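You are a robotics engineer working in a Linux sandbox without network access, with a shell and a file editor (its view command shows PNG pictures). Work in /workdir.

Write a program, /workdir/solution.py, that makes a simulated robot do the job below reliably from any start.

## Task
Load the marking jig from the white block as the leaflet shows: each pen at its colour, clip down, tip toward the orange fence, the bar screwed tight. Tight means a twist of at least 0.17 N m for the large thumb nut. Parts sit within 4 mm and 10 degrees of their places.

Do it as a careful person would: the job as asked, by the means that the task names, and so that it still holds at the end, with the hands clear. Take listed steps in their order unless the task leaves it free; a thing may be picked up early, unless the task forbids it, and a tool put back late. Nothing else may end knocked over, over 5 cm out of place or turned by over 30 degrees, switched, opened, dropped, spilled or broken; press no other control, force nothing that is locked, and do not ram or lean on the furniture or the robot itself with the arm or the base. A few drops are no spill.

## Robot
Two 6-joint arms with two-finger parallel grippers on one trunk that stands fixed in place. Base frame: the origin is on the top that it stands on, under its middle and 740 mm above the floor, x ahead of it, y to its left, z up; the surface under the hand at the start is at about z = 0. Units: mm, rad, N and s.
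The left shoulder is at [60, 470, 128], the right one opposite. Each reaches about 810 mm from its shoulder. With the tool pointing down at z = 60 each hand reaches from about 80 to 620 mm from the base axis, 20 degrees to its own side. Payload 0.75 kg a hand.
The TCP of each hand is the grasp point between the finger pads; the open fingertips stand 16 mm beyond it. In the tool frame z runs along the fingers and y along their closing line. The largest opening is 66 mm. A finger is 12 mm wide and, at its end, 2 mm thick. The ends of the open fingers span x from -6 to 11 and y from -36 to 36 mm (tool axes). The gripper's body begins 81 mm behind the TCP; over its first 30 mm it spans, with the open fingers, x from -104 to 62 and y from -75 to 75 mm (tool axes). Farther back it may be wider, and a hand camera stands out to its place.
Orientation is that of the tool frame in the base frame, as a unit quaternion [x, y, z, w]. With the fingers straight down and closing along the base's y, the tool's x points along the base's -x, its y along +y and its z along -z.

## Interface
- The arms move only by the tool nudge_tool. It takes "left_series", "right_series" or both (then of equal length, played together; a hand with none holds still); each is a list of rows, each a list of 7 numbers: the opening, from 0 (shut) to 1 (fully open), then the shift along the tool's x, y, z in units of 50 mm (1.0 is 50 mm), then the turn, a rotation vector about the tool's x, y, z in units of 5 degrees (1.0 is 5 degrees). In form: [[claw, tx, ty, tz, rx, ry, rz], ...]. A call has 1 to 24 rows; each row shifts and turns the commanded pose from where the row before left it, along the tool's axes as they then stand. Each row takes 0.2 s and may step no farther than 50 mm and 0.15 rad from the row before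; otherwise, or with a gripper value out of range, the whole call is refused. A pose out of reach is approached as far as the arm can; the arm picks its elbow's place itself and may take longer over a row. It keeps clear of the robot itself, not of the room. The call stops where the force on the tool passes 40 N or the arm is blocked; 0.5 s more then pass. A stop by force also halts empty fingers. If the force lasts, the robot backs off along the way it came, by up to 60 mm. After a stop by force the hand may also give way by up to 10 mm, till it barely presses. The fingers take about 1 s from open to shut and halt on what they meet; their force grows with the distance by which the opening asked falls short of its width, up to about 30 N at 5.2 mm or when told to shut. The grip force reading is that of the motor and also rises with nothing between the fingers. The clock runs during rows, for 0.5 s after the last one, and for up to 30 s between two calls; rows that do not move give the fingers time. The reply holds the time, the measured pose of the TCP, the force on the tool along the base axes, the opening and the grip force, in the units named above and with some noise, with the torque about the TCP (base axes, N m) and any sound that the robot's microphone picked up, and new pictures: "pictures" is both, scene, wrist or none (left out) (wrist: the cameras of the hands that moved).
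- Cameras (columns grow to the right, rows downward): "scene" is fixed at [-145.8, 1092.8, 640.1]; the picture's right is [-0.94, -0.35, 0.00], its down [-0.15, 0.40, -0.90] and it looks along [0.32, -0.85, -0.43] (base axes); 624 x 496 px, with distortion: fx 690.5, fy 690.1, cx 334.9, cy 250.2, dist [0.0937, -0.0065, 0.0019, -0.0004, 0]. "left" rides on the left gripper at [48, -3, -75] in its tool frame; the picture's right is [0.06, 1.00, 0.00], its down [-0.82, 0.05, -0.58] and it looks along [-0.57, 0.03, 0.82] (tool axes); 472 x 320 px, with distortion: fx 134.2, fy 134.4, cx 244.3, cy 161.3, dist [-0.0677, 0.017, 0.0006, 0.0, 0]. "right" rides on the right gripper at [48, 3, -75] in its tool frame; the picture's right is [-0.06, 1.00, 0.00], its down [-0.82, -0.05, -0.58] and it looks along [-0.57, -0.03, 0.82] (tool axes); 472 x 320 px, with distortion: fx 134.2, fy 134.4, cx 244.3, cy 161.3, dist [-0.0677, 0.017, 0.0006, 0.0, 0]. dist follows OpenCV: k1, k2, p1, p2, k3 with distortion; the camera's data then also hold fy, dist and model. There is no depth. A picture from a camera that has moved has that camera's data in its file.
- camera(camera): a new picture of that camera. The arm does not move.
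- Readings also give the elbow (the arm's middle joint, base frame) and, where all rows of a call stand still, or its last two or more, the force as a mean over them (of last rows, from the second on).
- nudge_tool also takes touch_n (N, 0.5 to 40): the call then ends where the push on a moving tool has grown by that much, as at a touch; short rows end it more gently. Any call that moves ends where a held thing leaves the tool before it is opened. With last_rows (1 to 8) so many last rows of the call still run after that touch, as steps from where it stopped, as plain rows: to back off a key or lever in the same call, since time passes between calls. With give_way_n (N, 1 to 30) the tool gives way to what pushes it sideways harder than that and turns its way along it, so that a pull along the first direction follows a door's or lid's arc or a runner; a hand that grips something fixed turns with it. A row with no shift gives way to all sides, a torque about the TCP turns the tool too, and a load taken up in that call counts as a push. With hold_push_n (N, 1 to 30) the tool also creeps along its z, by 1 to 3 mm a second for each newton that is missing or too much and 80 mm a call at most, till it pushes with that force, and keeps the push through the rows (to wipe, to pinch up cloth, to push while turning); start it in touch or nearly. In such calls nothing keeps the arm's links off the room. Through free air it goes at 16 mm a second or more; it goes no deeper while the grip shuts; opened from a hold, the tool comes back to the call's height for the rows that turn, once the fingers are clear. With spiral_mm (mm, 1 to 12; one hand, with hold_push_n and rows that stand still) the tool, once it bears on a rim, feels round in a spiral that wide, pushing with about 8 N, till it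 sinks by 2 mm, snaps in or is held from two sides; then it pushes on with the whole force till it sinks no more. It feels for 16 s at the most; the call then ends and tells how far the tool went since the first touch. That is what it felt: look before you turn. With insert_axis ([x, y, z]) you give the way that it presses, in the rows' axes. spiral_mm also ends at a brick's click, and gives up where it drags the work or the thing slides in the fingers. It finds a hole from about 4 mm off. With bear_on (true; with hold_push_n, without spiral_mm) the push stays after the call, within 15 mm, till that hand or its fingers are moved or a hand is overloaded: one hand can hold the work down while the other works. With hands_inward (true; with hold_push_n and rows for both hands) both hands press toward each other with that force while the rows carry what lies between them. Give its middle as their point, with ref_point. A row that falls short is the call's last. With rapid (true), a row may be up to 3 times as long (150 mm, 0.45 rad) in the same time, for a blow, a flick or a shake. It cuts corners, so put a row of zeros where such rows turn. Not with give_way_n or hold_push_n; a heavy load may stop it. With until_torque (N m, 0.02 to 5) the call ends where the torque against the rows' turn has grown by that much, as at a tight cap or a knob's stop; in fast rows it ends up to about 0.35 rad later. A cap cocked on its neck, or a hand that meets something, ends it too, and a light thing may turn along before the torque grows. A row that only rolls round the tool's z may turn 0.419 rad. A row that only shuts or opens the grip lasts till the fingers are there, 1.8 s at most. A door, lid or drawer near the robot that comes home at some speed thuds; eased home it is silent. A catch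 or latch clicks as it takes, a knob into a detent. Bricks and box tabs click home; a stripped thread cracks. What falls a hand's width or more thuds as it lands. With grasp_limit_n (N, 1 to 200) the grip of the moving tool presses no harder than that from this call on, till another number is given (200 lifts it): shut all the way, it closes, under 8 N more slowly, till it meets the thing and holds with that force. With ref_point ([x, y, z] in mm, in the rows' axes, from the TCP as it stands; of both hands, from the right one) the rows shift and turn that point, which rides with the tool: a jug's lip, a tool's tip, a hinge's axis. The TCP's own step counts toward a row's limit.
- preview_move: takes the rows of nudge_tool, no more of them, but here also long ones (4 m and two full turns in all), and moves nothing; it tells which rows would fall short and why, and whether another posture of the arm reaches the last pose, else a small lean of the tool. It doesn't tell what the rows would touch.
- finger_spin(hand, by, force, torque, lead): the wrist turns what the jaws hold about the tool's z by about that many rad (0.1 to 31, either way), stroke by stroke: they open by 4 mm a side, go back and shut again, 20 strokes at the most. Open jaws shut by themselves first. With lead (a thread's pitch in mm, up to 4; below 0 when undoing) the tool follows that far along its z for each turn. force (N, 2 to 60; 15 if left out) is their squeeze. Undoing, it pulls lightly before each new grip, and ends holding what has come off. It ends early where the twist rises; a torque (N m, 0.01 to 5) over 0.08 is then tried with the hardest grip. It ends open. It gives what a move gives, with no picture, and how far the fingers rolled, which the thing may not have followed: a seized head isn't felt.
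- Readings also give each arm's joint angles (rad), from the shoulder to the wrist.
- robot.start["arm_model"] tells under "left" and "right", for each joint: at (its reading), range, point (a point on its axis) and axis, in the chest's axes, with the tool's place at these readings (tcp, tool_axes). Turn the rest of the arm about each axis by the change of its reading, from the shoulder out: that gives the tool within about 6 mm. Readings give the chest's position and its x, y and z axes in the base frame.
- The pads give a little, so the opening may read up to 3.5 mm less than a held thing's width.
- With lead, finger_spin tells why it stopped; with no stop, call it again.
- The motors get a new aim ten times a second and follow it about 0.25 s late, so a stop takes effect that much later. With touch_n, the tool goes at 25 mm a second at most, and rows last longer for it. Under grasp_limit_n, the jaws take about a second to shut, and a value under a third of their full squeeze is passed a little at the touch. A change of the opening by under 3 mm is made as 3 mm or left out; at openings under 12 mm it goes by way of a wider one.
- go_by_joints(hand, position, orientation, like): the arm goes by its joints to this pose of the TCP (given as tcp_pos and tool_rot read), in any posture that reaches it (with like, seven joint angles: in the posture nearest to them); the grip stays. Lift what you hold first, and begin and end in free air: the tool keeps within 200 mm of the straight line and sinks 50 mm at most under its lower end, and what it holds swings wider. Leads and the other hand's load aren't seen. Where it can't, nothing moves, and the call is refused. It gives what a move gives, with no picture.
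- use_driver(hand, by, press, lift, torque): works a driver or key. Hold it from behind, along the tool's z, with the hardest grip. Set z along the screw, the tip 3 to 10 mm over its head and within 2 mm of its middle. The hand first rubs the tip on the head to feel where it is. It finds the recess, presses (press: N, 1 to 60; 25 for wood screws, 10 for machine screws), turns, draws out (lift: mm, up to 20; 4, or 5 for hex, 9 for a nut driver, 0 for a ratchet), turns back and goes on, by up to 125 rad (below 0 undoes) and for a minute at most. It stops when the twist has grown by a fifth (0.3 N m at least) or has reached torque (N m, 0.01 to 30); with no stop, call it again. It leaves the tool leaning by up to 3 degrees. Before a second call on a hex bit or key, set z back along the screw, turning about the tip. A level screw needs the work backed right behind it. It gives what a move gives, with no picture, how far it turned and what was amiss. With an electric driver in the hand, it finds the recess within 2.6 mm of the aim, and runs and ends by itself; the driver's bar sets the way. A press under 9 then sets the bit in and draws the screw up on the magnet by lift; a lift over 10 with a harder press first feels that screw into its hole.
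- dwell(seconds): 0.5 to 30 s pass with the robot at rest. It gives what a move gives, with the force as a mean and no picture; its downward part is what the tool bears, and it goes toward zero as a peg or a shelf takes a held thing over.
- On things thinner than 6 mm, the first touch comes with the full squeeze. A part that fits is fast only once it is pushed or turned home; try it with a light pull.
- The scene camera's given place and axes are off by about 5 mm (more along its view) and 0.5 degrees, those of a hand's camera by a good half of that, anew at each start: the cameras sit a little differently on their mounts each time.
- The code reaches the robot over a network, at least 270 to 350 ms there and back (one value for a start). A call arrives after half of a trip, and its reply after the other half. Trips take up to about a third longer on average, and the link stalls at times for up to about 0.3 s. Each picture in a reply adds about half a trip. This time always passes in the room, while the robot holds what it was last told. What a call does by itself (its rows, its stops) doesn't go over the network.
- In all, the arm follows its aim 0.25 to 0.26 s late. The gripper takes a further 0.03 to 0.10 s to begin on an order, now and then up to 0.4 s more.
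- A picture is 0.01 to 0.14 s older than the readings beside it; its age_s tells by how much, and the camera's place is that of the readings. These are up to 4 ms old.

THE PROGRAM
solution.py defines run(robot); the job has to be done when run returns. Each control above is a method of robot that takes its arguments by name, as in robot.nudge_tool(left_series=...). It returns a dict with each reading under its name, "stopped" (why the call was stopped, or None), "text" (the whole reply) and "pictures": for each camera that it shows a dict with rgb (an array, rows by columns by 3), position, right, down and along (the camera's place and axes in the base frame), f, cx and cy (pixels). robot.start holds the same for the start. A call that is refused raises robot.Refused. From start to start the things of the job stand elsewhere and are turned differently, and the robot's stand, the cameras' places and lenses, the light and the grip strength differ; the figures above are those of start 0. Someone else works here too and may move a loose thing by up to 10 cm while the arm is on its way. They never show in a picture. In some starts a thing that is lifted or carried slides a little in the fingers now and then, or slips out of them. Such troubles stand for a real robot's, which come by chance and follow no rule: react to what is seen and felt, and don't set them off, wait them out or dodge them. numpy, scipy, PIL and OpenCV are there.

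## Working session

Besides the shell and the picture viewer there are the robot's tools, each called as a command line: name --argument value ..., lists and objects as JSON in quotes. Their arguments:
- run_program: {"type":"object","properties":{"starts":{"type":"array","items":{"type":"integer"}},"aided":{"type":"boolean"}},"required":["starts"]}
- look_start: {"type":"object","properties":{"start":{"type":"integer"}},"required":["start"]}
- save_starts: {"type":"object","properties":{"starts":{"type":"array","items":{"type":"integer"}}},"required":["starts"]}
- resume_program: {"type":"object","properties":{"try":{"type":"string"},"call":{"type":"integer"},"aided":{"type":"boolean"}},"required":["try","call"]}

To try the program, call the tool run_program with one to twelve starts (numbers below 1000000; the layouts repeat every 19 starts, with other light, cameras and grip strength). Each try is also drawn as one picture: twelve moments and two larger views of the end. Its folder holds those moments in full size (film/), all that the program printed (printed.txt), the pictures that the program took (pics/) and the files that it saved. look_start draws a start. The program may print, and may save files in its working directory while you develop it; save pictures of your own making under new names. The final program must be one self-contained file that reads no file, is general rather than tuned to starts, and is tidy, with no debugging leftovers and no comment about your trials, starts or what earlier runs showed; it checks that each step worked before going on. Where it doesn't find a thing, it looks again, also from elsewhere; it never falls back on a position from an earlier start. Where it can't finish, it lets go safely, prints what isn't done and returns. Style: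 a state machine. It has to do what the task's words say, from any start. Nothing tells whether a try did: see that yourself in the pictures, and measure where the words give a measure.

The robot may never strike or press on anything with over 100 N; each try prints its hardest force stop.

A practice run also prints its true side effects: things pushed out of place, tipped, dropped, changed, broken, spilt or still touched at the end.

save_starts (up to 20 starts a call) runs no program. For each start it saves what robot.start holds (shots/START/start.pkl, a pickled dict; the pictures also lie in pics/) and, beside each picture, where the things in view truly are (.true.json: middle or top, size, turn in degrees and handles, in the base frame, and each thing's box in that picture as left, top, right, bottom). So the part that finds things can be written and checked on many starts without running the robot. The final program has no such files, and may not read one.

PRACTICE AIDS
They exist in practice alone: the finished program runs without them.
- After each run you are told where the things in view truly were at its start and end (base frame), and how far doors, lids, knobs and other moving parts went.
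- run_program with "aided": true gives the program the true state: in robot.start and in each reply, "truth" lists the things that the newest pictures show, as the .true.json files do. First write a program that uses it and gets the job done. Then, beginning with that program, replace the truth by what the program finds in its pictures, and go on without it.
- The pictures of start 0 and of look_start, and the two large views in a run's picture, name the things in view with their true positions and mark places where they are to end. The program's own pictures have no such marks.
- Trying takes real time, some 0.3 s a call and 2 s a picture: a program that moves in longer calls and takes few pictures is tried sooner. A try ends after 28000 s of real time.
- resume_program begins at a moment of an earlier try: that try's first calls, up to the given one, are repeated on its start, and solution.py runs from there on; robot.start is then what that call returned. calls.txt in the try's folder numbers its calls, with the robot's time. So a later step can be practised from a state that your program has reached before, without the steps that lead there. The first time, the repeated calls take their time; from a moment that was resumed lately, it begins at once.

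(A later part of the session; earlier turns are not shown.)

run_program --starts '[191,192,193,194,195,196,197,198,199,200,201,202]'

```text
start 191: the program ran to its end; ended at 1280 s after 593 calls; force stops 0; side effects: none; picture: runs/046_start191/film.png
truly, at the start (base frame, mm): thick pen middle [301.0, 231.0, 76.0], turned 8.0 degrees; thick pen middle [259.0, 280.0, 76.0], turned -14.0 degrees; thick pen middle [385.0, 230.0, 76.0], turned 20.0 degrees; thick pen middle [385.0, 279.0, 76.0], turned 0.0 degrees; thick pen middle [259.0, 231.0, 76.0], turned -6.0 degrees; thick pen middle [301.0, 279.0, 76.0], turned 12.0 degrees; thick pen middle [427.0, 232.0, 76.0], turned -18.0 degrees; thick pen middle [343.0, 231.0, 76.0], turned 5.0 degrees; thick pen middle [427.0, 278.0, 76.0], turned 16.0 degrees; thick pen middle [343.0, 279.0, 76.0], turned -9.0 degrees; clamp bar middle [460.0, 0.0, 22.0], turned -90.0 degrees; large thumb nut middle [417.0, -150.0, 8.0], turned -87.0 degrees; large thumb nut middle [230.0, -281.0, 8.0], turned 86.0 degrees; pen grip middle [405.0, -445.0, 33.0], turned -70.0 degrees; ink refill middle [404.0, -386.0, 52.0], turned -90.0 degrees; pen grip middle [355.0, -445.0, 33.0], turned -90.0 degrees
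truly, at the end (base frame, mm): thick pen middle [313.0, 117.0, 27.0], turned -90.0 degrees; thick pen middle [313.0, 65.0, 27.0], turned 90.0 degrees; thick pen middle [312.0, 91.0, 27.0], turned 90.0 degrees; thick pen middle [312.0, 13.0, 27.0], turned 90.0 degrees; thick pen middle [312.0, 39.0, 27.0], turned 90.0 degrees; thick pen middle [312.0, -39.0, 27.0], turned -90.0 degrees; thick pen middle [312.0, -13.0, 27.0], turned -90.0 degrees; thick pen middle [311.0, -65.0, 27.0], turned 90.0 degrees; thick pen middle [311.0, -117.0, 27.0], turned -90.0 degrees; thick pen middle [313.0, -91.0, 27.0], turned -90.0 degrees; clamp bar middle [347.0, 1.0, 41.0], turned -90.0 degrees; large thumb nut middle [347.0, 147.0, 55.0], turned 75.0 degrees; large thumb nut middle [347.0, -147.0, 55.0], turned 64.0 degrees; ink refill middle [254.0, -386.0, 52.0], turned -90.0 degrees; ink refill middle [304.0, -386.0, 52.0], turned -90.0 degrees; ink refill middle [354.0, -386.0, 52.0], turned -90.0 degrees
The jig is loaded.

start 192: the program ran to its end; ended at 1215 s after 560 calls; force stops 0; side effects: none; picture: runs/046_start192/film.png
truly, at the start (base frame, mm): thick pen middle [301.0, 331.0, 76.0], turned 8.0 degrees; thick pen middle [259.0, 380.0, 76.0], turned -14.0 degrees; thick pen middle [385.0, 330.0, 76.0], turned 20.0 degrees; thick pen middle [385.0, 379.0, 76.0], turned 0.0 degrees; thick pen middle [259.0, 331.0, 76.0], turned -6.0 degrees; thick pen middle [301.0, 379.0, 76.0], turned 12.0 degrees; thick pen middle [427.0, 332.0, 76.0], turned -18.0 degrees; thick pen middle [343.0, 331.0, 76.0], turned 5.0 degrees; thick pen middle [427.0, 378.0, 76.0], turned 16.0 degrees; thick pen middle [343.0, 379.0, 76.0], turned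 -9.0 degrees; clamp bar middle [460.0, 100.0, 22.0], turned -90.0 degrees; large thumb nut middle [94.0, -58.0, 8.0], turned -146.0 degrees; large thumb nut middle [194.0, 86.0, 8.0], turned -110.0 degrees; pen grip middle [405.0, -345.0, 33.0], turned -70.0 degrees; pen grip middle [355.0, -345.0, 33.0], turned -90.0 degrees; pen grip middle [305.0, -345.0, 33.0], turned -60.0 degrees
truly, at the end (base frame, mm): thick pen middle [312.0, 217.0, 27.0], turned 90.0 degrees; thick pen middle [312.0, 165.0, 27.0], turned 90.0 degrees; thick pen middle [313.0, 191.0, 27.0], turned -90.0 degrees; thick pen middle [313.0, 113.0, 27.0], turned -90.0 degrees; thick pen middle [311.0, 139.0, 27.0], turned 90.0 degrees; thick pen middle [311.0, 61.0, 27.0], turned -90.0 degrees; thick pen middle [314.0, 87.0, 27.0], turned 90.0 degrees; thick pen middle [311.0, 35.0, 27.0], turned -90.0 degrees; thick pen middle [311.0, -17.0, 27.0], turned 90.0 degrees; thick pen middle [310.0, 9.0, 27.0], turned 90.0 degrees; clamp bar middle [348.0, 99.0, 41.0], turned -90.0 degrees; large thumb nut middle [347.0, -47.0, 55.0], turned -167.0 degrees; large thumb nut middle [347.0, 247.0, 55.0], turned -130.0 degrees; ink refill middle [254.0, -286.0, 52.0], turned -90.0 degrees; ink refill middle [304.0, -286.0, 52.0], turned -90.0 degrees; ink refill middle [354.0, -286.0, 52.0], turned -90.0 degrees
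The jig is loaded.

start 193: the program ran to its end; ended at 1295 s after 589 calls; force stops 0; side effects: none; picture: runs/046_start193/film.png
truly, at the start (base frame, mm): thick pen middle [301.0, 231.0, 76.0], turned 8.0 degrees; thick pen middle [259.0, 280.0, 76.0], turned -14.0 degrees; thick pen middle [385.0, 230.0, 76.0], turned 20.0 degrees; thick pen middle [385.0, 279.0, 76.0], turned 0.0 degrees; thick pen middle [259.0, 231.0, 76.0], turned -6.0 degrees; thick pen middle [301.0, 279.0, 76.0], turned 12.0 degrees; thick pen middle [427.0, 232.0, 76.0], turned -18.0 degrees; thick pen middle [343.0, 231.0, 76.0], turned 5.0 degrees; thick pen middle [427.0, 278.0, 76.0], turned 16.0 degrees; thick pen middle [343.0, 279.0, 76.0], turned -9.0 degrees; clamp bar middle [460.0, 0.0, 22.0], turned -90.0 degrees; large thumb nut middle [310.0, -217.0, 16.0], turned -152.0 degrees; large thumb nut middle [111.0, -116.0, 8.0], turned 168.0 degrees; pen grip middle [405.0, -445.0, 33.0], turned -70.0 degrees; ink refill middle [404.0, -386.0, 52.0], turned -90.0 degrees; pen grip middle [355.0, -445.0, 33.0], turned -90.0 degrees
truly, at the end (base frame, mm): thick pen middle [312.0, 117.0, 27.0], turned -90.0 degrees; thick pen middle [312.0, 65.0, 27.0], turned 90.0 degrees; thick pen middle [312.0, 91.0, 27.0], turned 90.0 degrees; thick pen middle [312.0, 13.0, 27.0], turned 90.0 degrees; thick pen middle [312.0, 39.0, 27.0], turned -90.0 degrees; thick pen middle [311.0, -39.0, 27.0], turned -90.0 degrees; thick pen middle [313.0, -13.0, 27.0], turned -90.0 degrees; thick pen middle [312.0, -65.0, 27.0], turned 90.0 degrees; thick pen middle [312.0, -117.0, 27.0], turned -90.0 degrees; thick pen middle [310.0, -91.0, 27.0], turned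 -90.0 degrees; clamp bar middle [347.0, 0.0, 41.0], turned -90.0 degrees; large thumb nut middle [347.0, -147.0, 55.0], turned -173.0 degrees; large thumb nut middle [347.0, 147.0, 55.0], turned -33.0 degrees; ink refill middle [254.0, -386.0, 52.0], turned -90.0 degrees; ink refill middle [304.0, -386.0, 52.0], turned -90.0 degrees; ink refill middle [354.0, -386.0, 52.0], turned -90.0 degrees
The jig is loaded.

start 194: the program ran to its end; ended at 1633 s after 726 calls; force stops 0; side effects: none; picture: runs/046_start194/film.png
truly, at the start (base frame, mm): thick pen middle [301.0, 331.0, 76.0], turned 8.0 degrees; thick pen middle [259.0, 380.0, 76.0], turned -14.0 degrees; thick pen middle [385.0, 330.0, 76.0], turned 20.0 degrees; thick pen middle [385.0, 379.0, 76.0], turned 0.0 degrees; thick pen middle [259.0, 331.0, 76.0], turned -6.0 degrees; thick pen middle [301.0, 379.0, 76.0], turned 12.0 degrees; thick pen middle [427.0, 332.0, 76.0], turned -18.0 degrees; thick pen middle [343.0, 331.0, 76.0], turned 5.0 degrees; thick pen middle [427.0, 378.0, 76.0], turned 16.0 degrees; thick pen middle [343.0, 379.0, 76.0], turned -9.0 degrees; clamp bar middle [453.0, -39.0, 20.0], turned -89.0 degrees; large thumb nut middle [208.0, -156.0, 8.0], turned 30.0 degrees; large thumb nut middle [239.0, -207.0, 8.0], turned 109.0 degrees; pen grip middle [405.0, -345.0, 33.0], turned -70.0 degrees; pen grip middle [355.0, -345.0, 33.0], turned -90.0 degrees; pen grip middle [305.0, -345.0, 33.0], turned -60.0 degrees
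truly, at the end (base frame, mm): thick pen middle [313.0, 217.0, 27.0], turned 90.0 degrees; thick pen middle [313.0, 165.0, 27.0], turned 90.0 degrees; thick pen middle [313.0, 191.0, 27.0], turned 90.0 degrees; thick pen middle [312.0, 113.0, 27.0], turned -90.0 degrees; thick pen middle [313.0, 139.0, 27.0], turned 90.0 degrees; thick pen middle [312.0, 61.0, 27.0], turned -90.0 degrees; thick pen middle [313.0, 87.0, 27.0], turned 90.0 degrees; thick pen middle [312.0, 35.0, 27.0], turned -90.0 degrees; thick pen middle [312.0, -17.0, 27.0], turned -90.0 degrees; thick pen middle [312.0, 9.0, 27.0], turned -90.0 degrees; clamp bar middle [348.0, 100.0, 41.0], turned -90.0 degrees; large thumb nut middle [347.0, 247.0, 55.0], turned 14.0 degrees; large thumb nut middle [347.0, -47.0, 55.0], turned 116.0 degrees; ink refill middle [254.0, -286.0, 52.0], turned -90.0 degrees; ink refill middle [304.0, -286.0, 52.0], turned -90.0 degrees; ink refill middle [354.0, -286.0, 52.0], turned -90.0 degrees
lay_pen: the pen does not lie right in slot 1
lay_pen: the pen does not lie right in slot 6
The jig is loaded.

start 195: the program ran to its end; ended at 1266 s after 564 calls; force stops 0; side effects: none; picture: runs/046_start195/film.png
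truly, at the start (base frame, mm): thick pen middle [251.0, 281.0, 76.0], turned 8.0 degrees; thick pen middle [209.0, 330.0, 76.0], turned -14.0 degrees; thick pen middle [335.0, 280.0, 76.0], turned 20.0 degrees; thick pen middle [335.0, 329.0, 76.0], turned 0.0 degrees; thick pen middle [209.0, 281.0, 76.0], turned -6.0 degrees; thick pen middle [251.0, 329.0, 76.0], turned 12.0 degrees; thick pen middle [377.0, 282.0, 76.0], turned -18.0 degrees; thick pen middle [293.0, 281.0, 76.0], turned 5.0 degrees; thick pen middle [377.0, 328.0, 76.0], turned 16.0 degrees; thick pen middle [293.0, 329.0, 76.0], turned -9.0 degrees; clamp bar middle [375.0, 67.0, 20.0], turned -81.0 degrees; large thumb nut middle [402.0, -142.0, 8.0], turned -86.0 degrees; large thumb nut middle [107.0, 81.0, 8.0], turned -75.0 degrees; pen grip middle [355.0, -395.0, 33.0], turned -70.0 degrees; ink refill middle [354.0, -336.0, 52.0], turned -90.0 degrees; pen grip middle [305.0, -395.0, 33.0], turned -90.0 degrees
truly, at the end (base frame, mm): thick pen middle [262.0, 167.0, 27.0], turned 90.0 degrees; thick pen middle [261.0, 115.0, 27.0], turned 90.0 degrees; thick pen middle [263.0, 141.0, 27.0], turned -90.0 degrees; thick pen middle [262.0, 63.0, 27.0], turned 90.0 degrees; thick pen middle [263.0, 89.0, 27.0], turned 90.0 degrees; thick pen middle [261.0, 11.0, 27.0], turned -90.0 degrees; thick pen middle [263.0, 37.0, 27.0], turned 90.0 degrees; thick pen middle [262.0, -15.0, 27.0], turned -90.0 degrees; thick pen middle [261.0, -67.0, 27.0], turned 90.0 degrees; thick pen middle [261.0, -41.0, 27.0], turned 90.0 degrees; clamp bar middle [296.0, 50.0, 41.0], turned -90.0 degrees; large thumb nut middle [297.0, -97.0, 55.0], turned -108.0 degrees; large thumb nut middle [297.0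, 197.0, 55.0], turned -98.0 degrees; ink refill middle [204.0, -336.0, 52.0], turned -90.0 degrees; ink refill middle [254.0, -336.0, 52.0], turned -90.0 degrees; ink refill middle [304.0, -336.0, 52.0], turned -90.0 degrees
The jig is loaded.

start 196: the program ran to its end; ended at 1302 s after 572 calls; force stops 0; side effects: none; picture: runs/046_start196/film.png
truly, at the start (base frame, mm): thick pen middle [301.0, 231.0, 76.0], turned 8.0 degrees; thick pen middle [259.0, 280.0, 76.0], turned -14.0 degrees; thick pen middle [385.0, 230.0, 76.0], turned 20.0 degrees; thick pen middle [385.0, 279.0, 76.0], turned 0.0 degrees; thick pen middle [259.0, 231.0, 76.0], turned -6.0 degrees; thick pen middle [301.0, 279.0, 76.0], turned 12.0 degrees; thick pen middle [427.0, 232.0, 76.0], turned -18.0 degrees; thick pen middle [343.0, 231.0, 76.0], turned 5.0 degrees; thick pen middle [427.0, 278.0, 76.0], turned 16.0 degrees; thick pen middle [343.0, 279.0, 76.0], turned -9.0 degrees; clamp bar middle [467.0, -4.0, 22.0], turned -89.0 degrees; large thumb nut middle [152.0, -278.0, 8.0], turned 91.0 degrees; large thumb nut middle [241.0, -184.0, 8.0], turned -145.0 degrees; leaflet middle [609.0, 71.0, 133.0], turned -85.0 degrees; ink refill middle [304.0, -386.0, 52.0], turned -90.0 degrees; ink refill middle [254.0, -386.0, 52.0], turned -90.0 degrees
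truly, at the end (base frame, mm): thick pen middle [312.0, 117.0, 27.0], turned 90.0 degrees; thick pen middle [312.0, 65.0, 27.0], turned -90.0 degrees; thick pen middle [312.0, 91.0, 27.0], turned -90.0 degrees; thick pen middle [313.0, 13.0, 27.0], turned -90.0 degrees; thick pen middle [312.0, 39.0, 27.0], turned 90.0 degrees; thick pen middle [311.0, -39.0, 27.0], turned -90.0 degrees; thick pen middle [313.0, -13.0, 27.0], turned -90.0 degrees; thick pen middle [312.0, -65.0, 27.0], turned 90.0 degrees; thick pen middle [311.0, -117.0, 27.0], turned -90.0 degrees; thick pen middle [313.0, -91.0, 27.0], turned -90.0 degrees; clamp bar middle [346.0, 1.0, 41.0], turned -90.0 degrees; large thumb nut middle [347.0, -147.0, 55.0], turned 69.0 degrees; large thumb nut middle [347.0, 147.0, 55.0], turned 56.0 degrees; ink refill middle [254.0, -386.0, 52.0], turned -90.0 degrees; ink refill middle [304.0, -386.0, 52.0], turned -90.0 degrees; ink refill middle [354.0, -386.0, 52.0], turned -90.0 degrees
The jig is loaded.

start 197: the program ran to its end; ended at 1326 s after 596 calls; force stops 0; side effects: none; picture: runs/046_start197/film.png
truly, at the start (base frame, mm): thick pen middle [301.0, 231.0, 76.0], turned 8.0 degrees; thick pen middle [259.0, 280.0, 76.0], turned -14.0 degrees; thick pen middle [385.0, 230.0, 76.0], turned 20.0 degrees; thick pen middle [385.0, 279.0, 76.0], turned 0.0 degrees; thick pen middle [259.0, 231.0, 76.0], turned -6.0 degrees; thick pen middle [301.0, 279.0, 76.0], turned 12.0 degrees; thick pen middle [427.0, 232.0, 76.0], turned -18.0 degrees; thick pen middle [343.0, 231.0, 76.0], turned 5.0 degrees; thick pen middle [427.0, 278.0, 76.0], turned 16.0 degrees; thick pen middle [343.0, 279.0, 76.0], turned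 -9.0 degrees; clamp bar middle [448.0, -37.0, 22.0], turned -84.0 degrees; large thumb nut middle [167.0, -69.0, 8.0], turned -143.0 degrees; large thumb nut middle [201.0, -178.0, 8.0], turned -126.0 degrees; pen grip middle [405.0, -445.0, 33.0], turned -70.0 degrees; ink refill middle [404.0, -386.0, 52.0], turned -90.0 degrees; pen grip middle [355.0, -445.0, 33.0], turned -90.0 degrees
truly, at the end (base frame, mm): thick pen middle [311.0, 117.0, 27.0], turned 90.0 degrees; thick pen middle [312.0, 65.0, 27.0], turned -90.0 degrees; thick pen middle [313.0, 91.0, 27.0], turned 90.0 degrees; thick pen middle [312.0, 13.0, 27.0], turned 90.0 degrees; thick pen middle [310.0, 39.0, 27.0], turned -90.0 degrees; thick pen middle [311.0, -39.0, 27.0], turned -90.0 degrees; thick pen middle [313.0, -13.0, 27.0], turned 90.0 degrees; thick pen middle [310.0, -65.0, 27.0], turned 90.0 degrees; thick pen middle [310.0, -117.0, 27.0], turned 90.0 degrees; thick pen middle [311.0, -91.0, 27.0], turned -90.0 degrees; clamp bar middle [347.0, 0.0, 41.0], turned -90.0 degrees; large thumb nut middle [347.0, 147.0, 55.0], turned -162.0 degrees; large thumb nut middle [347.0, -147.0, 55.0], turned -157.0 degrees; ink refill middle [304.0, -386.0, 52.0], turned -90.0 degrees; ink refill middle [354.0, -386.0, 52.0], turned -90.0 degrees; pen grip middle [255.0, -445.0, 33.0], turned -80.0 degrees
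The jig is loaded.

start 198: the program ran to its end; ended at 1359 s after 610 calls; force stops 0; side effects: none; picture: runs/046_start198/film.png
truly, at the start (base frame, mm): thick pen middle [251.0, 231.0, 76.0], turned 8.0 degrees; thick pen middle [209.0, 280.0, 76.0], turned -14.0 degrees; thick pen middle [335.0, 230.0, 76.0], turned 20.0 degrees; thick pen middle [335.0, 279.0, 76.0], turned 0.0 degrees; thick pen middle [209.0, 231.0, 76.0], turned -6.0 degrees; thick pen middle [251.0, 279.0, 76.0], turned 12.0 degrees; thick pen middle [377.0, 232.0, 76.0], turned -18.0 degrees; thick pen middle [293.0, 231.0, 76.0], turned 5.0 degrees; thick pen middle [377.0, 278.0, 76.0], turned 16.0 degrees; thick pen middle [293.0, 279.0, 76.0], turned -9.0 degrees; clamp bar middle [378.0, 17.0, 15.0], turned 95.0 degrees; large thumb nut middle [355.0, -283.0, 8.0], turned -174.0 degrees; large thumb nut middle [184.0, -273.0, 8.0], turned -99.0 degrees; leaflet middle [550.0, 23.0, 133.0], turned -88.0 degrees; ink refill middle [304.0, -386.0, 52.0], turned -90.0 degrees; ink refill middle [254.0, -386.0, 52.0], turned -90.0 degrees
truly, at the end (base frame, mm): thick pen middle [263.0, 117.0, 27.0], turned -90.0 degrees; thick pen middle [263.0, 65.0, 27.0], turned -90.0 degrees; thick pen middle [261.0, 91.0, 27.0], turned -90.0 degrees; thick pen middle [262.0, 13.0, 27.0], turned -90.0 degrees; thick pen middle [261.0, 39.0, 27.0], turned 90.0 degrees; thick pen middle [264.0, -39.0, 27.0], turned -90.0 degrees; thick pen middle [262.0, -13.0, 27.0], turned -90.0 degrees; thick pen middle [263.0, -65.0, 27.0], turned -90.0 degrees; thick pen middle [262.0, -117.0, 27.0], turned 90.0 degrees; thick pen middle [262.0, -91.0, 27.0], turned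 90.0 degrees; clamp bar middle [298.0, 1.0, 41.0], turned 90.0 degrees; large thumb nut middle [297.0, -147.0, 55.0], turned 166.0 degrees; large thumb nut middle [297.0, 147.0, 55.0], turned 176.0 degrees; ink refill middle [204.0, -386.0, 52.0], turned -90.0 degrees; ink refill middle [254.0, -386.0, 52.0], turned -90.0 degrees; ink refill middle [304.0, -386.0, 52.0], turned -90.0 degrees
The jig is loaded.

start 199: the program ran to its end; ended at 1301 s after 576 calls; force stops 0; side effects: none; picture: runs/046_start199/film.png
truly, at the start (base frame, mm): thick pen middle [301.0, 231.0, 76.0], turned 8.0 degrees; thick pen middle [259.0, 280.0, 76.0], turned -14.0 degrees; thick pen middle [385.0, 230.0, 76.0], turned 20.0 degrees; thick pen middle [385.0, 279.0, 76.0], turned 0.0 degrees; thick pen middle [259.0, 231.0, 76.0], turned -6.0 degrees; thick pen middle [301.0, 279.0, 76.0], turned 12.0 degrees; thick pen middle [427.0, 232.0, 76.0], turned -18.0 degrees; thick pen middle [343.0, 231.0, 76.0], turned 5.0 degrees; thick pen middle [427.0, 279.0, 76.0], turned 16.0 degrees; thick pen middle [343.0, 280.0, 76.0], turned -9.0 degrees; clamp bar middle [460.0, 0.0, 22.0], turned -90.0 degrees; large thumb nut middle [120.0, -136.0, 8.0], turned 171.0 degrees; large thumb nut middle [135.0, -292.0, 8.0], turned -152.0 degrees; leaflet middle [588.0, -16.0, 133.0], turned -91.0 degrees; ink refill middle [304.0, -386.0, 52.0], turned -90.0 degrees; ink refill middle [254.0, -386.0, 52.0], turned -90.0 degrees
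truly, at the end (base frame, mm): thick pen middle [312.0, 117.0, 27.0], turned 90.0 degrees; thick pen middle [312.0, 65.0, 27.0], turned 90.0 degrees; thick pen middle [313.0, 91.0, 27.0], turned -90.0 degrees; thick pen middle [313.0, 13.0, 27.0], turned -90.0 degrees; thick pen middle [312.0, 39.0, 27.0], turned -90.0 degrees; thick pen middle [312.0, -39.0, 27.0], turned 90.0 degrees; thick pen middle [311.0, -13.0, 27.0], turned 90.0 degrees; thick pen middle [310.0, -65.0, 27.0], turned -90.0 degrees; thick pen middle [312.0, -117.0, 27.0], turned 90.0 degrees; thick pen middle [311.0, -91.0, 27.0], turned 90.0 degrees; clamp bar middle [347.0, 1.0, 41.0], turned -90.0 degrees; large thumb nut middle [347.0, 147.0, 55.0], turned -2.0 degrees; large thumb nut middle [347.0, -147.0, 55.0], turned -174.0 degrees; ink refill middle [354.0, -386.0, 52.0], turned -90.0 degrees; pen grip middle [255.0, -445.0, 33.0], turned -80.0 degrees; pen grip middle [305.0, -445.0, 33.0], turned -60.0 degrees
The jig is loaded.

start 200: the program ran to its end; ended at 1500 s after 665 calls; force stops 0; side effects: none; picture: runs/046_start200/film.png
truly, at the start (base frame, mm): thick pen middle [301.0, 281.0, 76.0], turned 8.0 degrees; thick pen middle [259.0, 330.0, 76.0], turned -14.0 degrees; thick pen middle [385.0, 280.0, 76.0], turned 20.0 degrees; thick pen middle [385.0, 329.0, 76.0], turned 0.0 degrees; thick pen middle [259.0, 281.0, 76.0], turned -6.0 degrees; thick pen middle [301.0, 329.0, 76.0], turned 12.0 degrees; thick pen middle [427.0, 282.0, 76.0], turned -18.0 degrees; thick pen middle [343.0, 281.0, 76.0], turned 5.0 degrees; thick pen middle [427.0, 328.0, 76.0], turned 16.0 degrees; thick pen middle [343.0, 329.0, 76.0], turned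 -9.0 degrees; clamp bar middle [495.0, -64.0, 6.0], turned 90.0 degrees; large thumb nut middle [107.0, 93.0, 8.0], turned -113.0 degrees; large thumb nut middle [420.0, 100.0, 8.0], turned -38.0 degrees; pen grip middle [405.0, -395.0, 33.0], turned -70.0 degrees; pen grip middle [355.0, -395.0, 33.0], turned -90.0 degrees; ink refill middle [404.0, -336.0, 52.0], turned -90.0 degrees
truly, at the end (base frame, mm): thick pen middle [312.0, 167.0, 27.0], turned 90.0 degrees; thick pen middle [312.0, 115.0, 27.0], turned 90.0 degrees; thick pen middle [311.0, 141.0, 27.0], turned -90.0 degrees; thick pen middle [312.0, 63.0, 27.0], turned 90.0 degrees; thick pen middle [313.0, 89.0, 27.0], turned -90.0 degrees; thick pen middle [313.0, 11.0, 27.0], turned 90.0 degrees; thick pen middle [311.0, 37.0, 27.0], turned 90.0 degrees; thick pen middle [312.0, -15.0, 27.0], turned -90.0 degrees; thick pen middle [314.0, -67.0, 27.0], turned 90.0 degrees; thick pen middle [311.0, -41.0, 27.0], turned -90.0 degrees; clamp bar middle [347.0, 49.0, 41.0], turned 90.0 degrees; large thumb nut middle [347.0, -97.0, 55.0], turned 50.0 degrees; large thumb nut middle [347.0, 197.0, 55.0], turned -65.0 degrees; ink refill middle [254.0, -336.0, 52.0], turned -90.0 degrees; ink refill middle [304.0, -336.0, 52.0], turned -90.0 degrees; ink refill middle [354.0, -336.0, 52.0], turned -90.0 degrees
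drag_bar: the bar had to be dragged clear
drag_bar: the bar had to be dragged clear
set_nut: the nut has slid in the fingers
The jig is loaded.

start 201: the program ran to its end; ended at 1261 s after 570 calls; force stops 0; side effects: none; picture: runs/046_start201/film.png
truly, at the start (base frame, mm): thick pen middle [301.0, 231.0, 76.0], turned 8.0 degrees; thick pen middle [259.0, 280.0, 76.0], turned -14.0 degrees; thick pen middle [385.0, 230.0, 76.0], turned 20.0 degrees; thick pen middle [385.0, 279.0, 76.0], turned 0.0 degrees; thick pen middle [259.0, 231.0, 76.0], turned -6.0 degrees; thick pen middle [301.0, 279.0, 76.0], turned 12.0 degrees; thick pen middle [427.0, 232.0, 76.0], turned -18.0 degrees; thick pen middle [343.0, 231.0, 76.0], turned 5.0 degrees; thick pen middle [427.0, 279.0, 76.0], turned 16.0 degrees; thick pen middle [343.0, 280.0, 76.0], turned -9.0 degrees; clamp bar middle [460.0, 0.0, 22.0], turned -90.0 degrees; large thumb nut middle [166.0, 106.0, 8.0], turned 107.0 degrees; large thumb nut middle [411.0, -169.0, 8.0], turned -38.0 degrees; leaflet middle [615.0, 104.0, 133.0], turned -91.0 degrees; ink refill middle [304.0, -386.0, 52.0], turned -90.0 degrees; ink refill middle [254.0, -386.0, 52.0], turned -90.0 degrees
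truly, at the end (base frame, mm): thick pen middle [312.0, 117.0, 27.0], turned -90.0 degrees; thick pen middle [313.0, 65.0, 27.0], turned -90.0 degrees; thick pen middle [312.0, 91.0, 27.0], turned 90.0 degrees; thick pen middle [311.0, 13.0, 27.0], turned 90.0 degrees; thick pen middle [312.0, 39.0, 27.0], turned -90.0 degrees; thick pen middle [313.0, -39.0, 27.0], turned 90.0 degrees; thick pen middle [311.0, -13.0, 27.0], turned 90.0 degrees; thick pen middle [311.0, -65.0, 27.0], turned -90.0 degrees; thick pen middle [311.0, -117.0, 27.0], turned 90.0 degrees; thick pen middle [311.0, -91.0, 27.0], turned -90.0 degrees; clamp bar middle [347.0, 0.0, 41.0], turned -90.0 degrees; large thumb nut middle [347.0, 147.0, 55.0], turned 87.0 degrees; large thumb nut middle [347.0, -147.0, 55.0], turned -61.0 degrees; ink refill middle [254.0, -386.0, 52.0], turned -90.0 degrees; ink refill middle [304.0, -386.0, 52.0], turned -90.0 degrees; ink refill middle [354.0, -386.0, 52.0], turned -90.0 degrees
The jig is loaded.

start 202: the program ran to its end; ended at 1274 s after 564 calls; force stops 0; side effects: none; picture: runs/046_start202/film.png
truly, at the start (base frame, mm): thick pen middle [251.0, 231.0, 76.0], turned 8.0 degrees; thick pen middle [209.0, 280.0, 76.0], turned -14.0 degrees; thick pen middle [335.0, 230.0, 76.0], turned 20.0 degrees; thick pen middle [335.0, 279.0, 76.0], turned 0.0 degrees; thick pen middle [209.0, 231.0, 76.0], turned -6.0 degrees; thick pen middle [251.0, 279.0, 76.0], turned 12.0 degrees; thick pen middle [377.0, 232.0, 76.0], turned -18.0 degrees; thick pen middle [293.0, 231.0, 76.0], turned 5.0 degrees; thick pen middle [377.0, 278.0, 76.0], turned 16.0 degrees; thick pen middle [293.0, 279.0, 76.0], turned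 -9.0 degrees; clamp bar middle [429.0, -112.0, 22.0], turned -91.0 degrees; large thumb nut middle [15.0, -86.0, 8.0], turned -17.0 degrees; large thumb nut middle [104.0, 39.0, 8.0], turned -96.0 degrees; pen grip middle [355.0, -445.0, 33.0], turned -70.0 degrees; ink refill middle [354.0, -386.0, 52.0], turned -90.0 degrees; pen grip middle [305.0, -445.0, 33.0], turned -90.0 degrees
truly, at the end (base frame, mm): thick pen middle [262.0, 117.0, 27.0], turned 90.0 degrees; thick pen middle [262.0, 65.0, 27.0], turned 90.0 degrees; thick pen middle [262.0, 91.0, 27.0], turned 90.0 degrees; thick pen middle [262.0, 13.0, 27.0], turned 90.0 degrees; thick pen middle [262.0, 39.0, 27.0], turned 90.0 degrees; thick pen middle [262.0, -39.0, 27.0], turned -90.0 degrees; thick pen middle [263.0, -13.0, 27.0], turned -90.0 degrees; thick pen middle [263.0, -65.0, 27.0], turned -90.0 degrees; thick pen middle [262.0, -117.0, 27.0], turned -90.0 degrees; thick pen middle [262.0, -91.0, 27.0], turned 90.0 degrees; clamp bar middle [297.0, -1.0, 41.0], turned -90.0 degrees; large thumb nut middle [297.0, -147.0, 55.0], turned 84.0 degrees; large thumb nut middle [297.0, 147.0, 55.0], turned -102.0 degrees; ink refill middle [204.0, -386.0, 52.0], turned -90.0 degrees; ink refill middle [254.0, -386.0, 52.0], turned -90.0 degrees; ink refill middle [304.0, -386.0, 52.0], turned -90.0 degrees
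The jig is loaded.
```

```bash
cd /workdir && cat tmp/rows3.py; echo -----; cat tmp/rows4.py; python3 tmp/rows4.py '046_*' && cp tmp/a.png tmp/clips_046.png; python3 tmp/rows3.py '046_*' && cp tmp/a.png tmp/tips_046.png; ls -la tmp/*.png | tail -5
```

```text
< truncated: earlier output is in /tmp/bash_jobs.1000/778e4a22ef72/stdout >
, laid flat
import sys,re,json; sys.path.insert(0,'/workdir/tmp')
from lk import *
OFF={0:(-50,50),5:(-50,50),2:(0,100),4:(0,100),8:(-50,0),12:(-50,0),10:(0,50)}
def cam(f):
    j=json.load(open(f[:-4]+'.json')); j['rgb']=cv2.imread(f)[...,::-1]; return Camera(j)
ims=[]; st=Station()
for d in sorted(glob.glob('/workdir/runs/'+sys.argv[1])):
    off=np.r_[OFF.get(int(d.split('start')[1])%19,(0,0)),0]
    fs=sorted(glob.glob(d+'/pics/*_left.png'),key=lambda f:int(f.split('/')[-1].split('_')[0]))
    P=[np.array(json.load(open(f[:-4]+'.json'))['position'])-off for f in fs]
    pairs=[k for k in range(len(fs)-1) if abs(P[k][1]-65)<35 and abs(P[k+1][1]+65)<45 and P[k][2]<190 and P[k+1][2]<190 and abs(P[k][0]-P[k+1][0])<25 and 250<P[k][0]<370]
    k=pairs[-1]; cs=[]
    for f in fs[k:k+2]:
        c=cam(f); c=c.at(c.pose.moved(-off)); c.mask[:]=1
        st.things=[Thing('pen',lying(s),'grey',('slot',s)) for s in range(10)]
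        best=None
        for dy in (0,13,-13,26,-26):
            s=c.at(c.pose.moved(Y*dy))
            for prior in (spread(8,4),spread(3,1.5)): s,m=st.locate(s,prior,24)
            if best is None or m.good*m.count**.25>best[0]: best=m.good*m.count**.25,s
        cs.append(best[1])
    parts=[]
    for s in range(10):
        c=cs[s//5]; y=SLOT_Y[s]
        G=np.stack(np.meshgrid(np.arange(236,392,0.8),np.arange(y+13,y-13,-0.8),[31.],indexing='ij'),-1)[:,:,0]
        parts.append(np.clip(c.read(c.project(G))[0]*200/balanced(c),0,255).astype(np.uint8)[...,::-1])
    im=np.hstack(parts).copy(); cv2.putText(im,d[-3:],(2,12),0,0.45,(0,255,255),1); ims.append(im); print(d[-3:],fs[k][-12:],len(pairs))
sheet(ims,4)
-----
# clip sheet for runs of the final build: for each slot, the last picture from right above it
import sys,re,json; sys.path.insert(0,'/workdir/tmp')
from lk import *
OFF={0:(-50,50),5:(-50,50),2:(0,100),4:(0,100),8:(-50,0),12:(-50,0),10:(0,50)}
def cam(f):
    j=json.load(open(f[:-4]+'.json')); j['rgb']=cv2.imread(f)[...,::-1]; return Camera(j)
ims=[]; st=Station()
for d in sorted(glob.glob('/workdir/runs/'+sys.argv[1])):
    off=np.r_[OFF.get(int(d.split('start')[1])%19,(0,0)),0]
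    fs=sorted(glob.glob(d+'/pics/*_left.png'),key=lambda f:int(f.split('/')[-1].split('_')[0]))
    P=[np.array(json.load(open(f[:-4]+'.json'))['position'])-off for f in fs]
    pairs=[k for k in range(len(fs)-1) if abs(P[k][1]-65)<35 and abs(P[k+1][1]+65)<45 and P[k][2]<190 and P[k+1][2]<190 and abs(P[k][0]-P[k+1][0])<25 and 250<P[k][0]<370]
    K=pairs[0]
    low=lambda k: abs(P[k][1])<160 and P[k][2]<185 and 240<P[k][0]<380
    ks=[k for k in range(2,K) if low(k) and low(k-1) and (k==K-1 or not low(k+1)) and P[k][2]>P[k-1][2]+10]
    got={}
    # one common correction from the check_pens picture, then a local fit
    st.things=[Thing('pen',lying(s),'grey',('slot',s)) for s in range(10)]
    def loc(f,dys,shift=np.zeros(3)):
        c=cam(f); c=c.at(c.pose.moved(-off+shift)); best=None
        for dy in dys:
            s=c.at(c.pose.moved(Y*dy))
            for prior in (spread(8,4),spread(3,1.5)): s,m=st.locate(s,prior,24)
            if best is None or m.good*m.count**.25>best[0]: best=m.good*m.count**.25,s
        return best[1]
    st.things=[]
    for k in ks:
        c=loc(fs[k],(0,13,-13,26,-26))
        down=c.pose.outer(np.zeros(3)); s=int(np.argmin(abs(SLOT_Y-down[1])))
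        got.setdefault('all',[]).append((s,c))
    order=[2,1,0,4,3,6,5,9,8,7]
    if len(ks)==10: got=dict(zip(order,[c for s,c in got['all']]))
    else: got=dict(got['all'])
    parts=[]
    for s in range(10):
        y=SLOT_Y[s]
        G=np.stack(np.meshgrid(np.arange(236,330,0.6),np.arange(y+10,y-10,-0.6),[31.],indexing='ij'),-1)[:,:,0]
        c=got.get(s)
        parts.append(np.clip(c.read(c.project(G))[0]*200/balanced(c),0,255).astype(np.uint8)[...,::-1] if c else np.zeros(G.shape,np.uint8))
    im=np.hstack(parts).copy(); cv2.putText(im,d[-3:],(2,12),0,0.45,(0,255,255),1); ims.append(im); print(d[-3:],len(ks),end='; ')
sheet(ims,4)
Still running in the background as job /tmp/bash_jobs.1000/778e4a22ef72 (pid 18289).
```

```bash
ps aux --sort=-%cpu | head -8; cat /tmp/bash_jobs.1000/778e4a22ef72/stdout | tail -5; cat /tmp/bash_jobs.1000/778e4a22ef72/stderr; cat /workdir/tmp/lk.py
```

```text
USER       PID %CPU %MEM    VSZ   RSS TTY      STAT START   TIME COMMAND
root     10048  0.9  0.0      0     0 ?        I    Dec24   5:36 [kdamond.0]
root         1  0.8  0.3  68136 15632 ?        S<Ll Dec24  10:06 /process_api --firecracker-init --addr 0.0.0.0:2024 --max-ws-buffer-size 32768 --block-local-connections --log-vsock-port 5002 --control-vsock-port 5001 --listen-vsock-port 2024 --tcp-readiness-only --auth-required
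root     18164  0.0  0.0      0     0 ?        I    03:09   0:00 [kworker/0:1-events]
root        15  0.0  0.0      0     0 ?        I    Dec24   0:20 [rcu_preempt]
root        43  0.0  0.0      0     0 ?        SN   Dec24   0:19 [khugepaged]
        G=np.stack(np.meshgrid(np.arange(236,330,0.6),np.arange(y+10,y-10,-0.6),[31.],indexing='ij'),-1)[:,:,0]
        c=got.get(s)
        parts.append(np.clip(c.read(c.project(G))[0]*200/balanced(c),0,255).astype(np.uint8)[...,::-1] if c else np.zeros(G.shape,np.uint8))
    im=np.hstack(parts).copy(); cv2.putText(im,d[-3:],(2,12),0,0.45,(0,255,255),1); ims.append(im); print(d[-3:],len(ks),end='; ')
sheet(ims,4)
import sys; sys.path.insert(0,'/workdir')
from lib import *
import glob
def load(run,n):
    f=glob.glob(f'/workdir/runs/{run:03d}_*/look{n:03d}.pkl')[0] if isinstance(run,int) else f'{run}/look{n:03d}.pkl'
    d=pickle.load(open(f,'rb')); c=Camera.__new__(Camera); c.__dict__.update(d['cam']); c.pose=Pose(*c.pose); c.rgb=c.rgb.astype(np.float32); c.mask=c.mask.astype(np.float32)
    d['camera']=c; d['tool']=c.pose@Pose(*d['mount']).inverse(); return d
def sheet(ims,cols,out='/workdir/tmp/a.png'):
    H=max(i.shape[0] for i in ims);W=max(i.shape[1] for i in ims)
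    ims=[np.pad(i,((0,H-i.shape[0]),(0,W-i.shape[1]),(0,0))) for i in ims]
    while len(ims)%cols: ims.append(ims[0]*0)
    cv2.imwrite(out,np.vstack([np.hstack(ims[i:i+cols]) for i in range(0,len(ims),cols)]))
def crop(c,x0,y0,x1,y1,k,label=''):
    im=cv2.resize(c.rgb[y0:y1,x0:x1].astype(np.uint8),None,fx=k,fy=k,interpolation=cv2.INTER_CUBIC)[...,::-1].copy()
    cv2.putText(im,str(label),(4,14),0,0.5,(0,200,255),1); return im
if __name__=='__main__':
    run=int(sys.argv[1]); x0,y0,x1,y1=map(int,sys.argv[2].split(',')); k=float(sys.argv[3]); cols=int(sys.argv[4])
    sheet([crop(load(run,int(n))['camera'],x0,y0,x1,y1,k,n) for n in sys.argv[5:]],cols)
```

View /workdir/runs/046_start194/film.png

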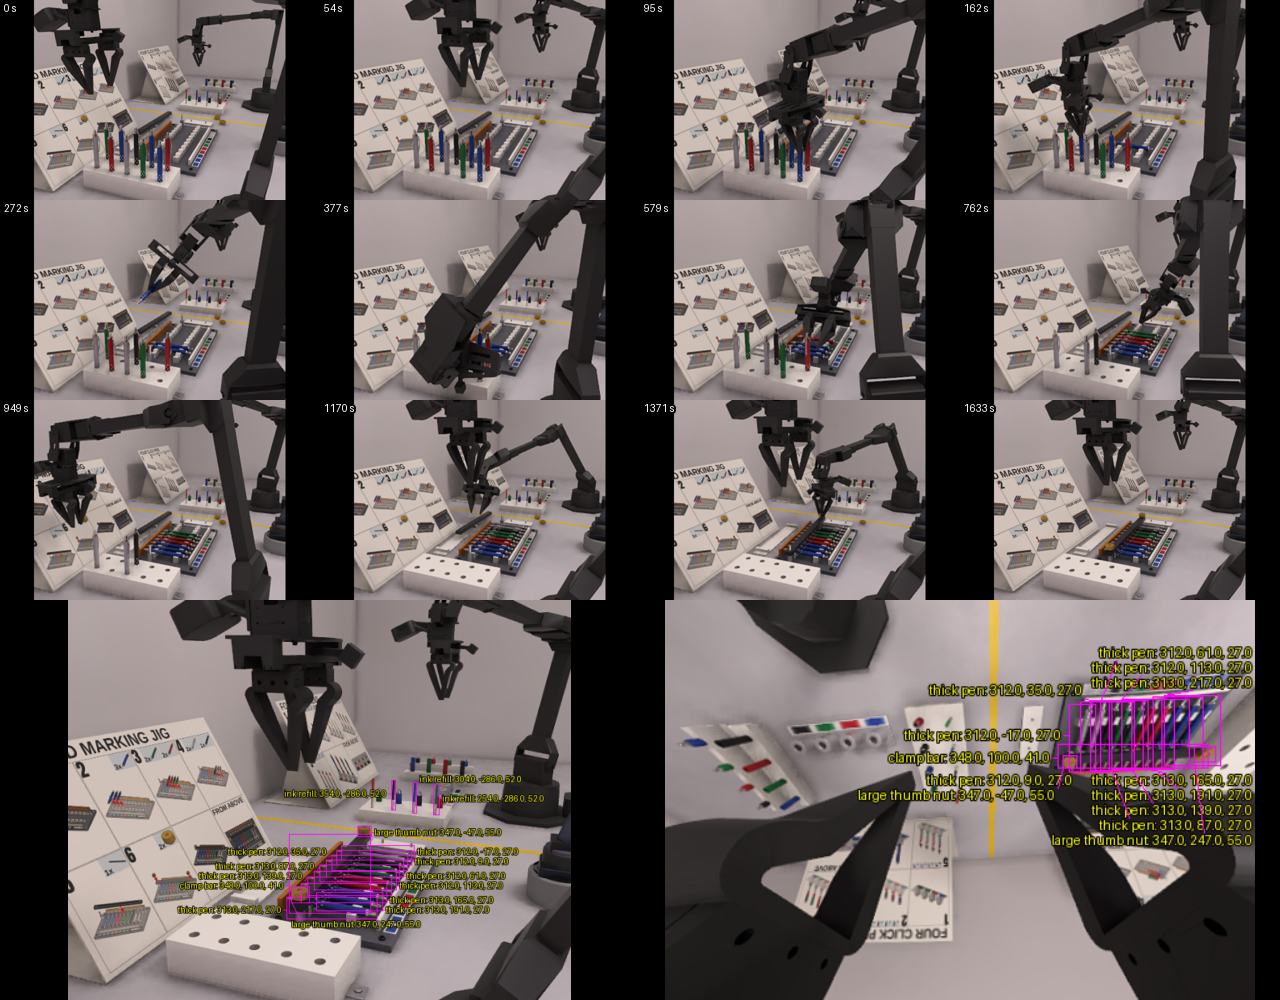

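```bash
ps aux --sort=-%cpu | head -3; tail -3 /tmp/bash_jobs.1000/778e4a22ef72/stdout; cat /tmp/bash_jobs.1000/778e4a22ef72/stderr; ls -la /workdir/tmp/*046* 2>/dev/null
```

```text
USER       PID %CPU %MEM    VSZ   RSS TTY      STAT START   TIME COMMAND
root     10048  0.9  0.0      0     0 ?        I    Dec24   5:39 [kdamond.0]
        parts.append(np.clip(c.read(c.project(G))[0]*200/balanced(c),0,255).astype(np.uint8)[...,::-1] if c else np.zeros(G.shape,np.uint8))
    im=np.hstack(parts).copy(); cv2.putText(im,d[-3:],(2,12),0,0.45,(0,255,255),1); ims.append(im); print(d[-3:],len(ks),end='; ')
sheet(ims,4)
```

```bash
kill -- -$(cat /tmp/bash_jobs.1000/778e4a22ef72/pid); cd /workdir; export OMP_NUM_THREADS=1 OPENBLAS_NUM_THREADS=1; time timeout 200 python3 -u tmp/rows4.py '046_start191'; cp tmp/a.png tmp/c191.png; time timeout 200 python3 -u tmp/rows3.py '046_start191'
```

```text
191 10; 191 425_left.png 1
real	1m9.541s
user	1m3.119s
sys	0m2.033s

real	0m23.373s
user	0m19.755s
sys	0m2.489s
```

```bash
cd /workdir; sed -i 's#^sheet(ims,4)#sheet(ims,4,sys.argv[2] if len(sys.argv)>2 else "/workdir/tmp/a.png")#' tmp/rows3.py tmp/rows4.py
cat > tmp/sheets.sh <<'EOF'
#!/bin/bash
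# usage: sheets.sh RUN
export OMP_NUM_THREADS=1 OPENBLAS_NUM_THREADS=1
cd /workdir; mkdir -p tmp/sh
ls runs | grep "^$1_" | xargs -P 2 -I{} sh -c 'python3 tmp/rows3.py {} tmp/sh/t_{}.png; python3 tmp/rows4.py {} tmp/sh/c_{}.png'
python3 - "$1" <<'PY'
import sys,glob,cv2,numpy as np
for k in 'tc':
    ims=[cv2.imread(f) for f in sorted(glob.glob(f'/workdir/tmp/sh/{k}_{sys.argv[1]}_*.png'))]
    ims=[i[:,:i.shape[1]//4] for i in ims]
    while len(ims)%4: ims.append(ims[0]*0)
    cv2.imwrite(f'/workdir/tmp/{k}_{sys.argv[1]}.png',np.vstack([np.hstack(ims[i:i+4]) for i in range(0,len(ims),4)]))
PY
EOF
chmod +x tmp/sheets.sh; time tmp/sheets.sh 046
```

```text
192 402_left.png 1
191 425_left.png 1
191 10; 192 10; 193 421_left.png 1
194 550_left.png 1
193 10; 194 10; 196 404_left.png 1
195 407_left.png 1
196 10; 197 421_left.png 1
195 10; 198 433_left.png 1
197 10; 199 406_left.png 1
198 10; 199 10; 200 412_left.png 1
201 411_left.png 1
200 10; 201 10; 202 399_left.png 1
202 10; 
real	8m45.433s
user	14m50.723s
sys	0m56.620s
```

View /workdir/tmp/t_046.png

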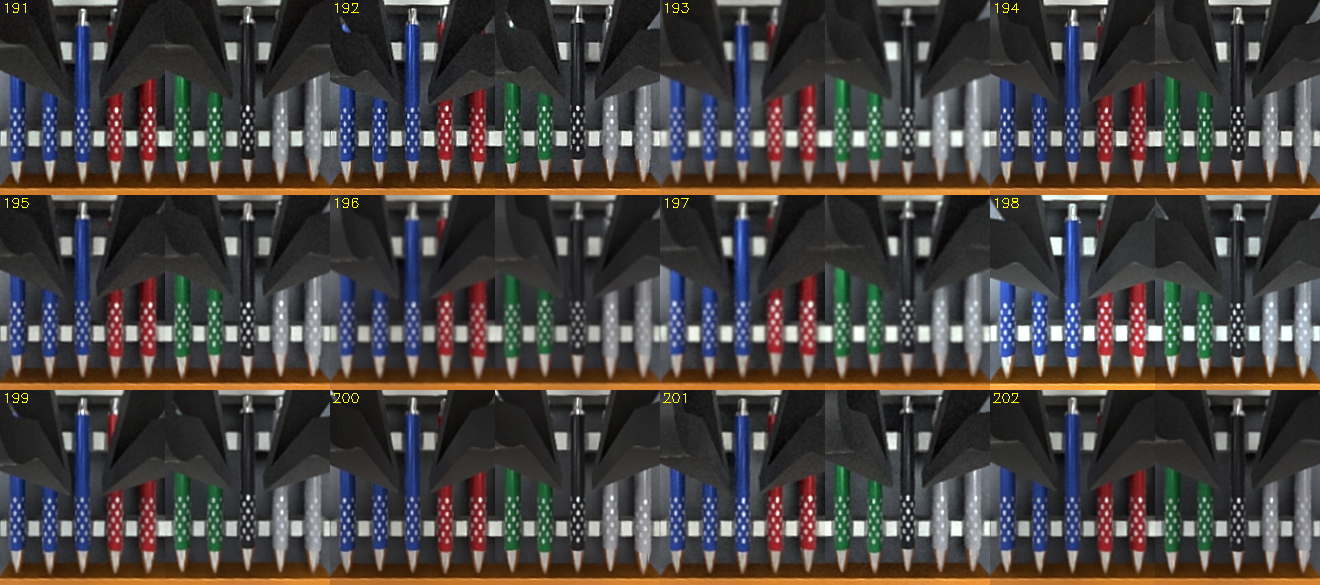

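View /workdir/tmp/c_046.png

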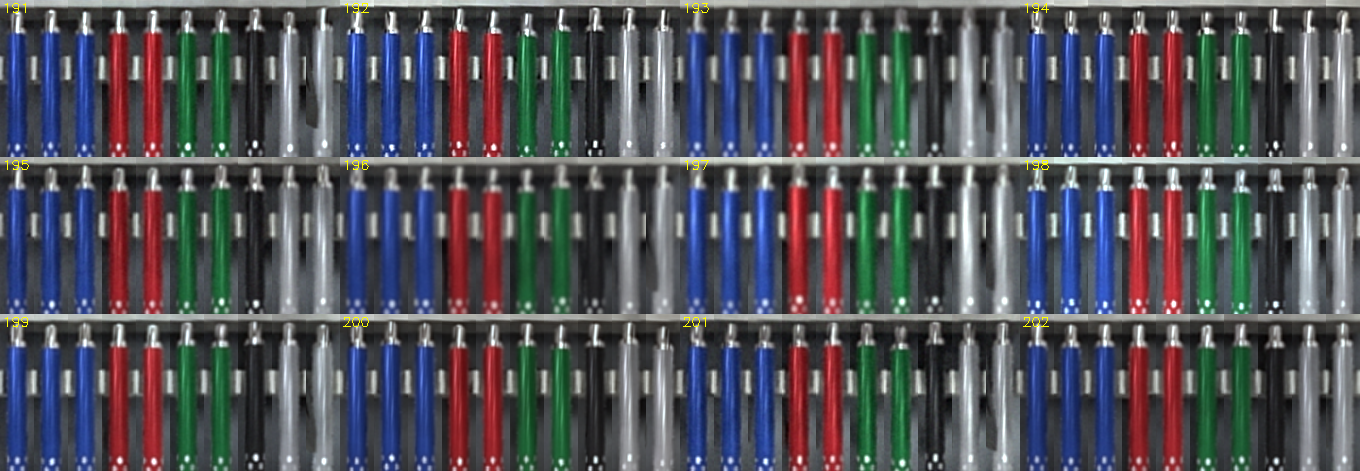

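```bash
cd /workdir; ls runs/046_start191 | head; grep -n "finger_spin\|until_torque" runs/046_start191/calls.txt | cut -c1-260 | head -30; grep -n "def tighten\|def screw\|def spin\|finger_spin\|until_torque" solution.py
```

```text
calls.txt
film
film.png
pics
printed.txt
solution.py
887:        if stopped and not ("until_torque" in options and "torque" in stopped):
2501:    def screw_nut(self):
2520:                free = arm.roll(1.2, 0.04, until_torque=TIGHT_TWISTS[slipped])
2524:                free = arm.roll(2.8 - sign * start, stride, until_torque=SNUG_TWIST)
```

```bash
cd /workdir; sed -n '/^class Job/,$p' solution.py | wc -l; sed -n 1,60p solution.py
```

```text
790
"""Loads the marking jig: ten pens from the white block, then the clamp bar, then the two nuts.

All places are in the station frame, which is fixed to the jig: x runs from the colour strip to the
orange fence, y towards the white block, z up from the table. Each hand finds that frame with its
own camera by matching the edges of a solid model. Units are mm, rad, N and s.
"""
import contextlib
import copy
import itertools
from collections import Counter

import cv2
import numpy as np
from scipy.ndimage import gaussian_filter1d
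from scipy.spatial.transform import Rotation

X, Y, Z = np.eye(3)
DEG = np.pi / 180


class Trouble(Exception):
    """A step did not work out."""


# ----------------------------------------------------------------------------- geometry

def unit(v):
    v = np.asarray(v, float)
    return v / np.maximum(np.linalg.norm(v, axis=-1, keepdims=True), 1e-12)


def turn(vector):
    """Rotation matrix of a rotation vector."""
    return cv2.Rodrigues(np.asarray(vector, float))[0]


def heading(angle):
    return np.array([np.cos(angle), np.sin(angle), 0.0])


def wrap(angle, period=2 * np.pi):
    return (angle + period / 2) % period - period / 2


def spread(shift, angle):
    """Covariance of a pose from the deviations of its place (mm) and its turn (degrees)."""
    return np.diag(np.r_[np.ones(3) * shift, np.ones(3) * angle * DEG] ** 2)


class Pose:
    """A frame: its origin p and its axes, the columns of R."""

    def __init__(self, p, R=np.eye(3)):
        self.p = np.array(p, float)
        self.R = np.array(R, float)

    @staticmethod
    def from_axes(p, x, z):
        """The frame with this z axis whose x axis lies nearest to x."""
        z = unit(z)
```

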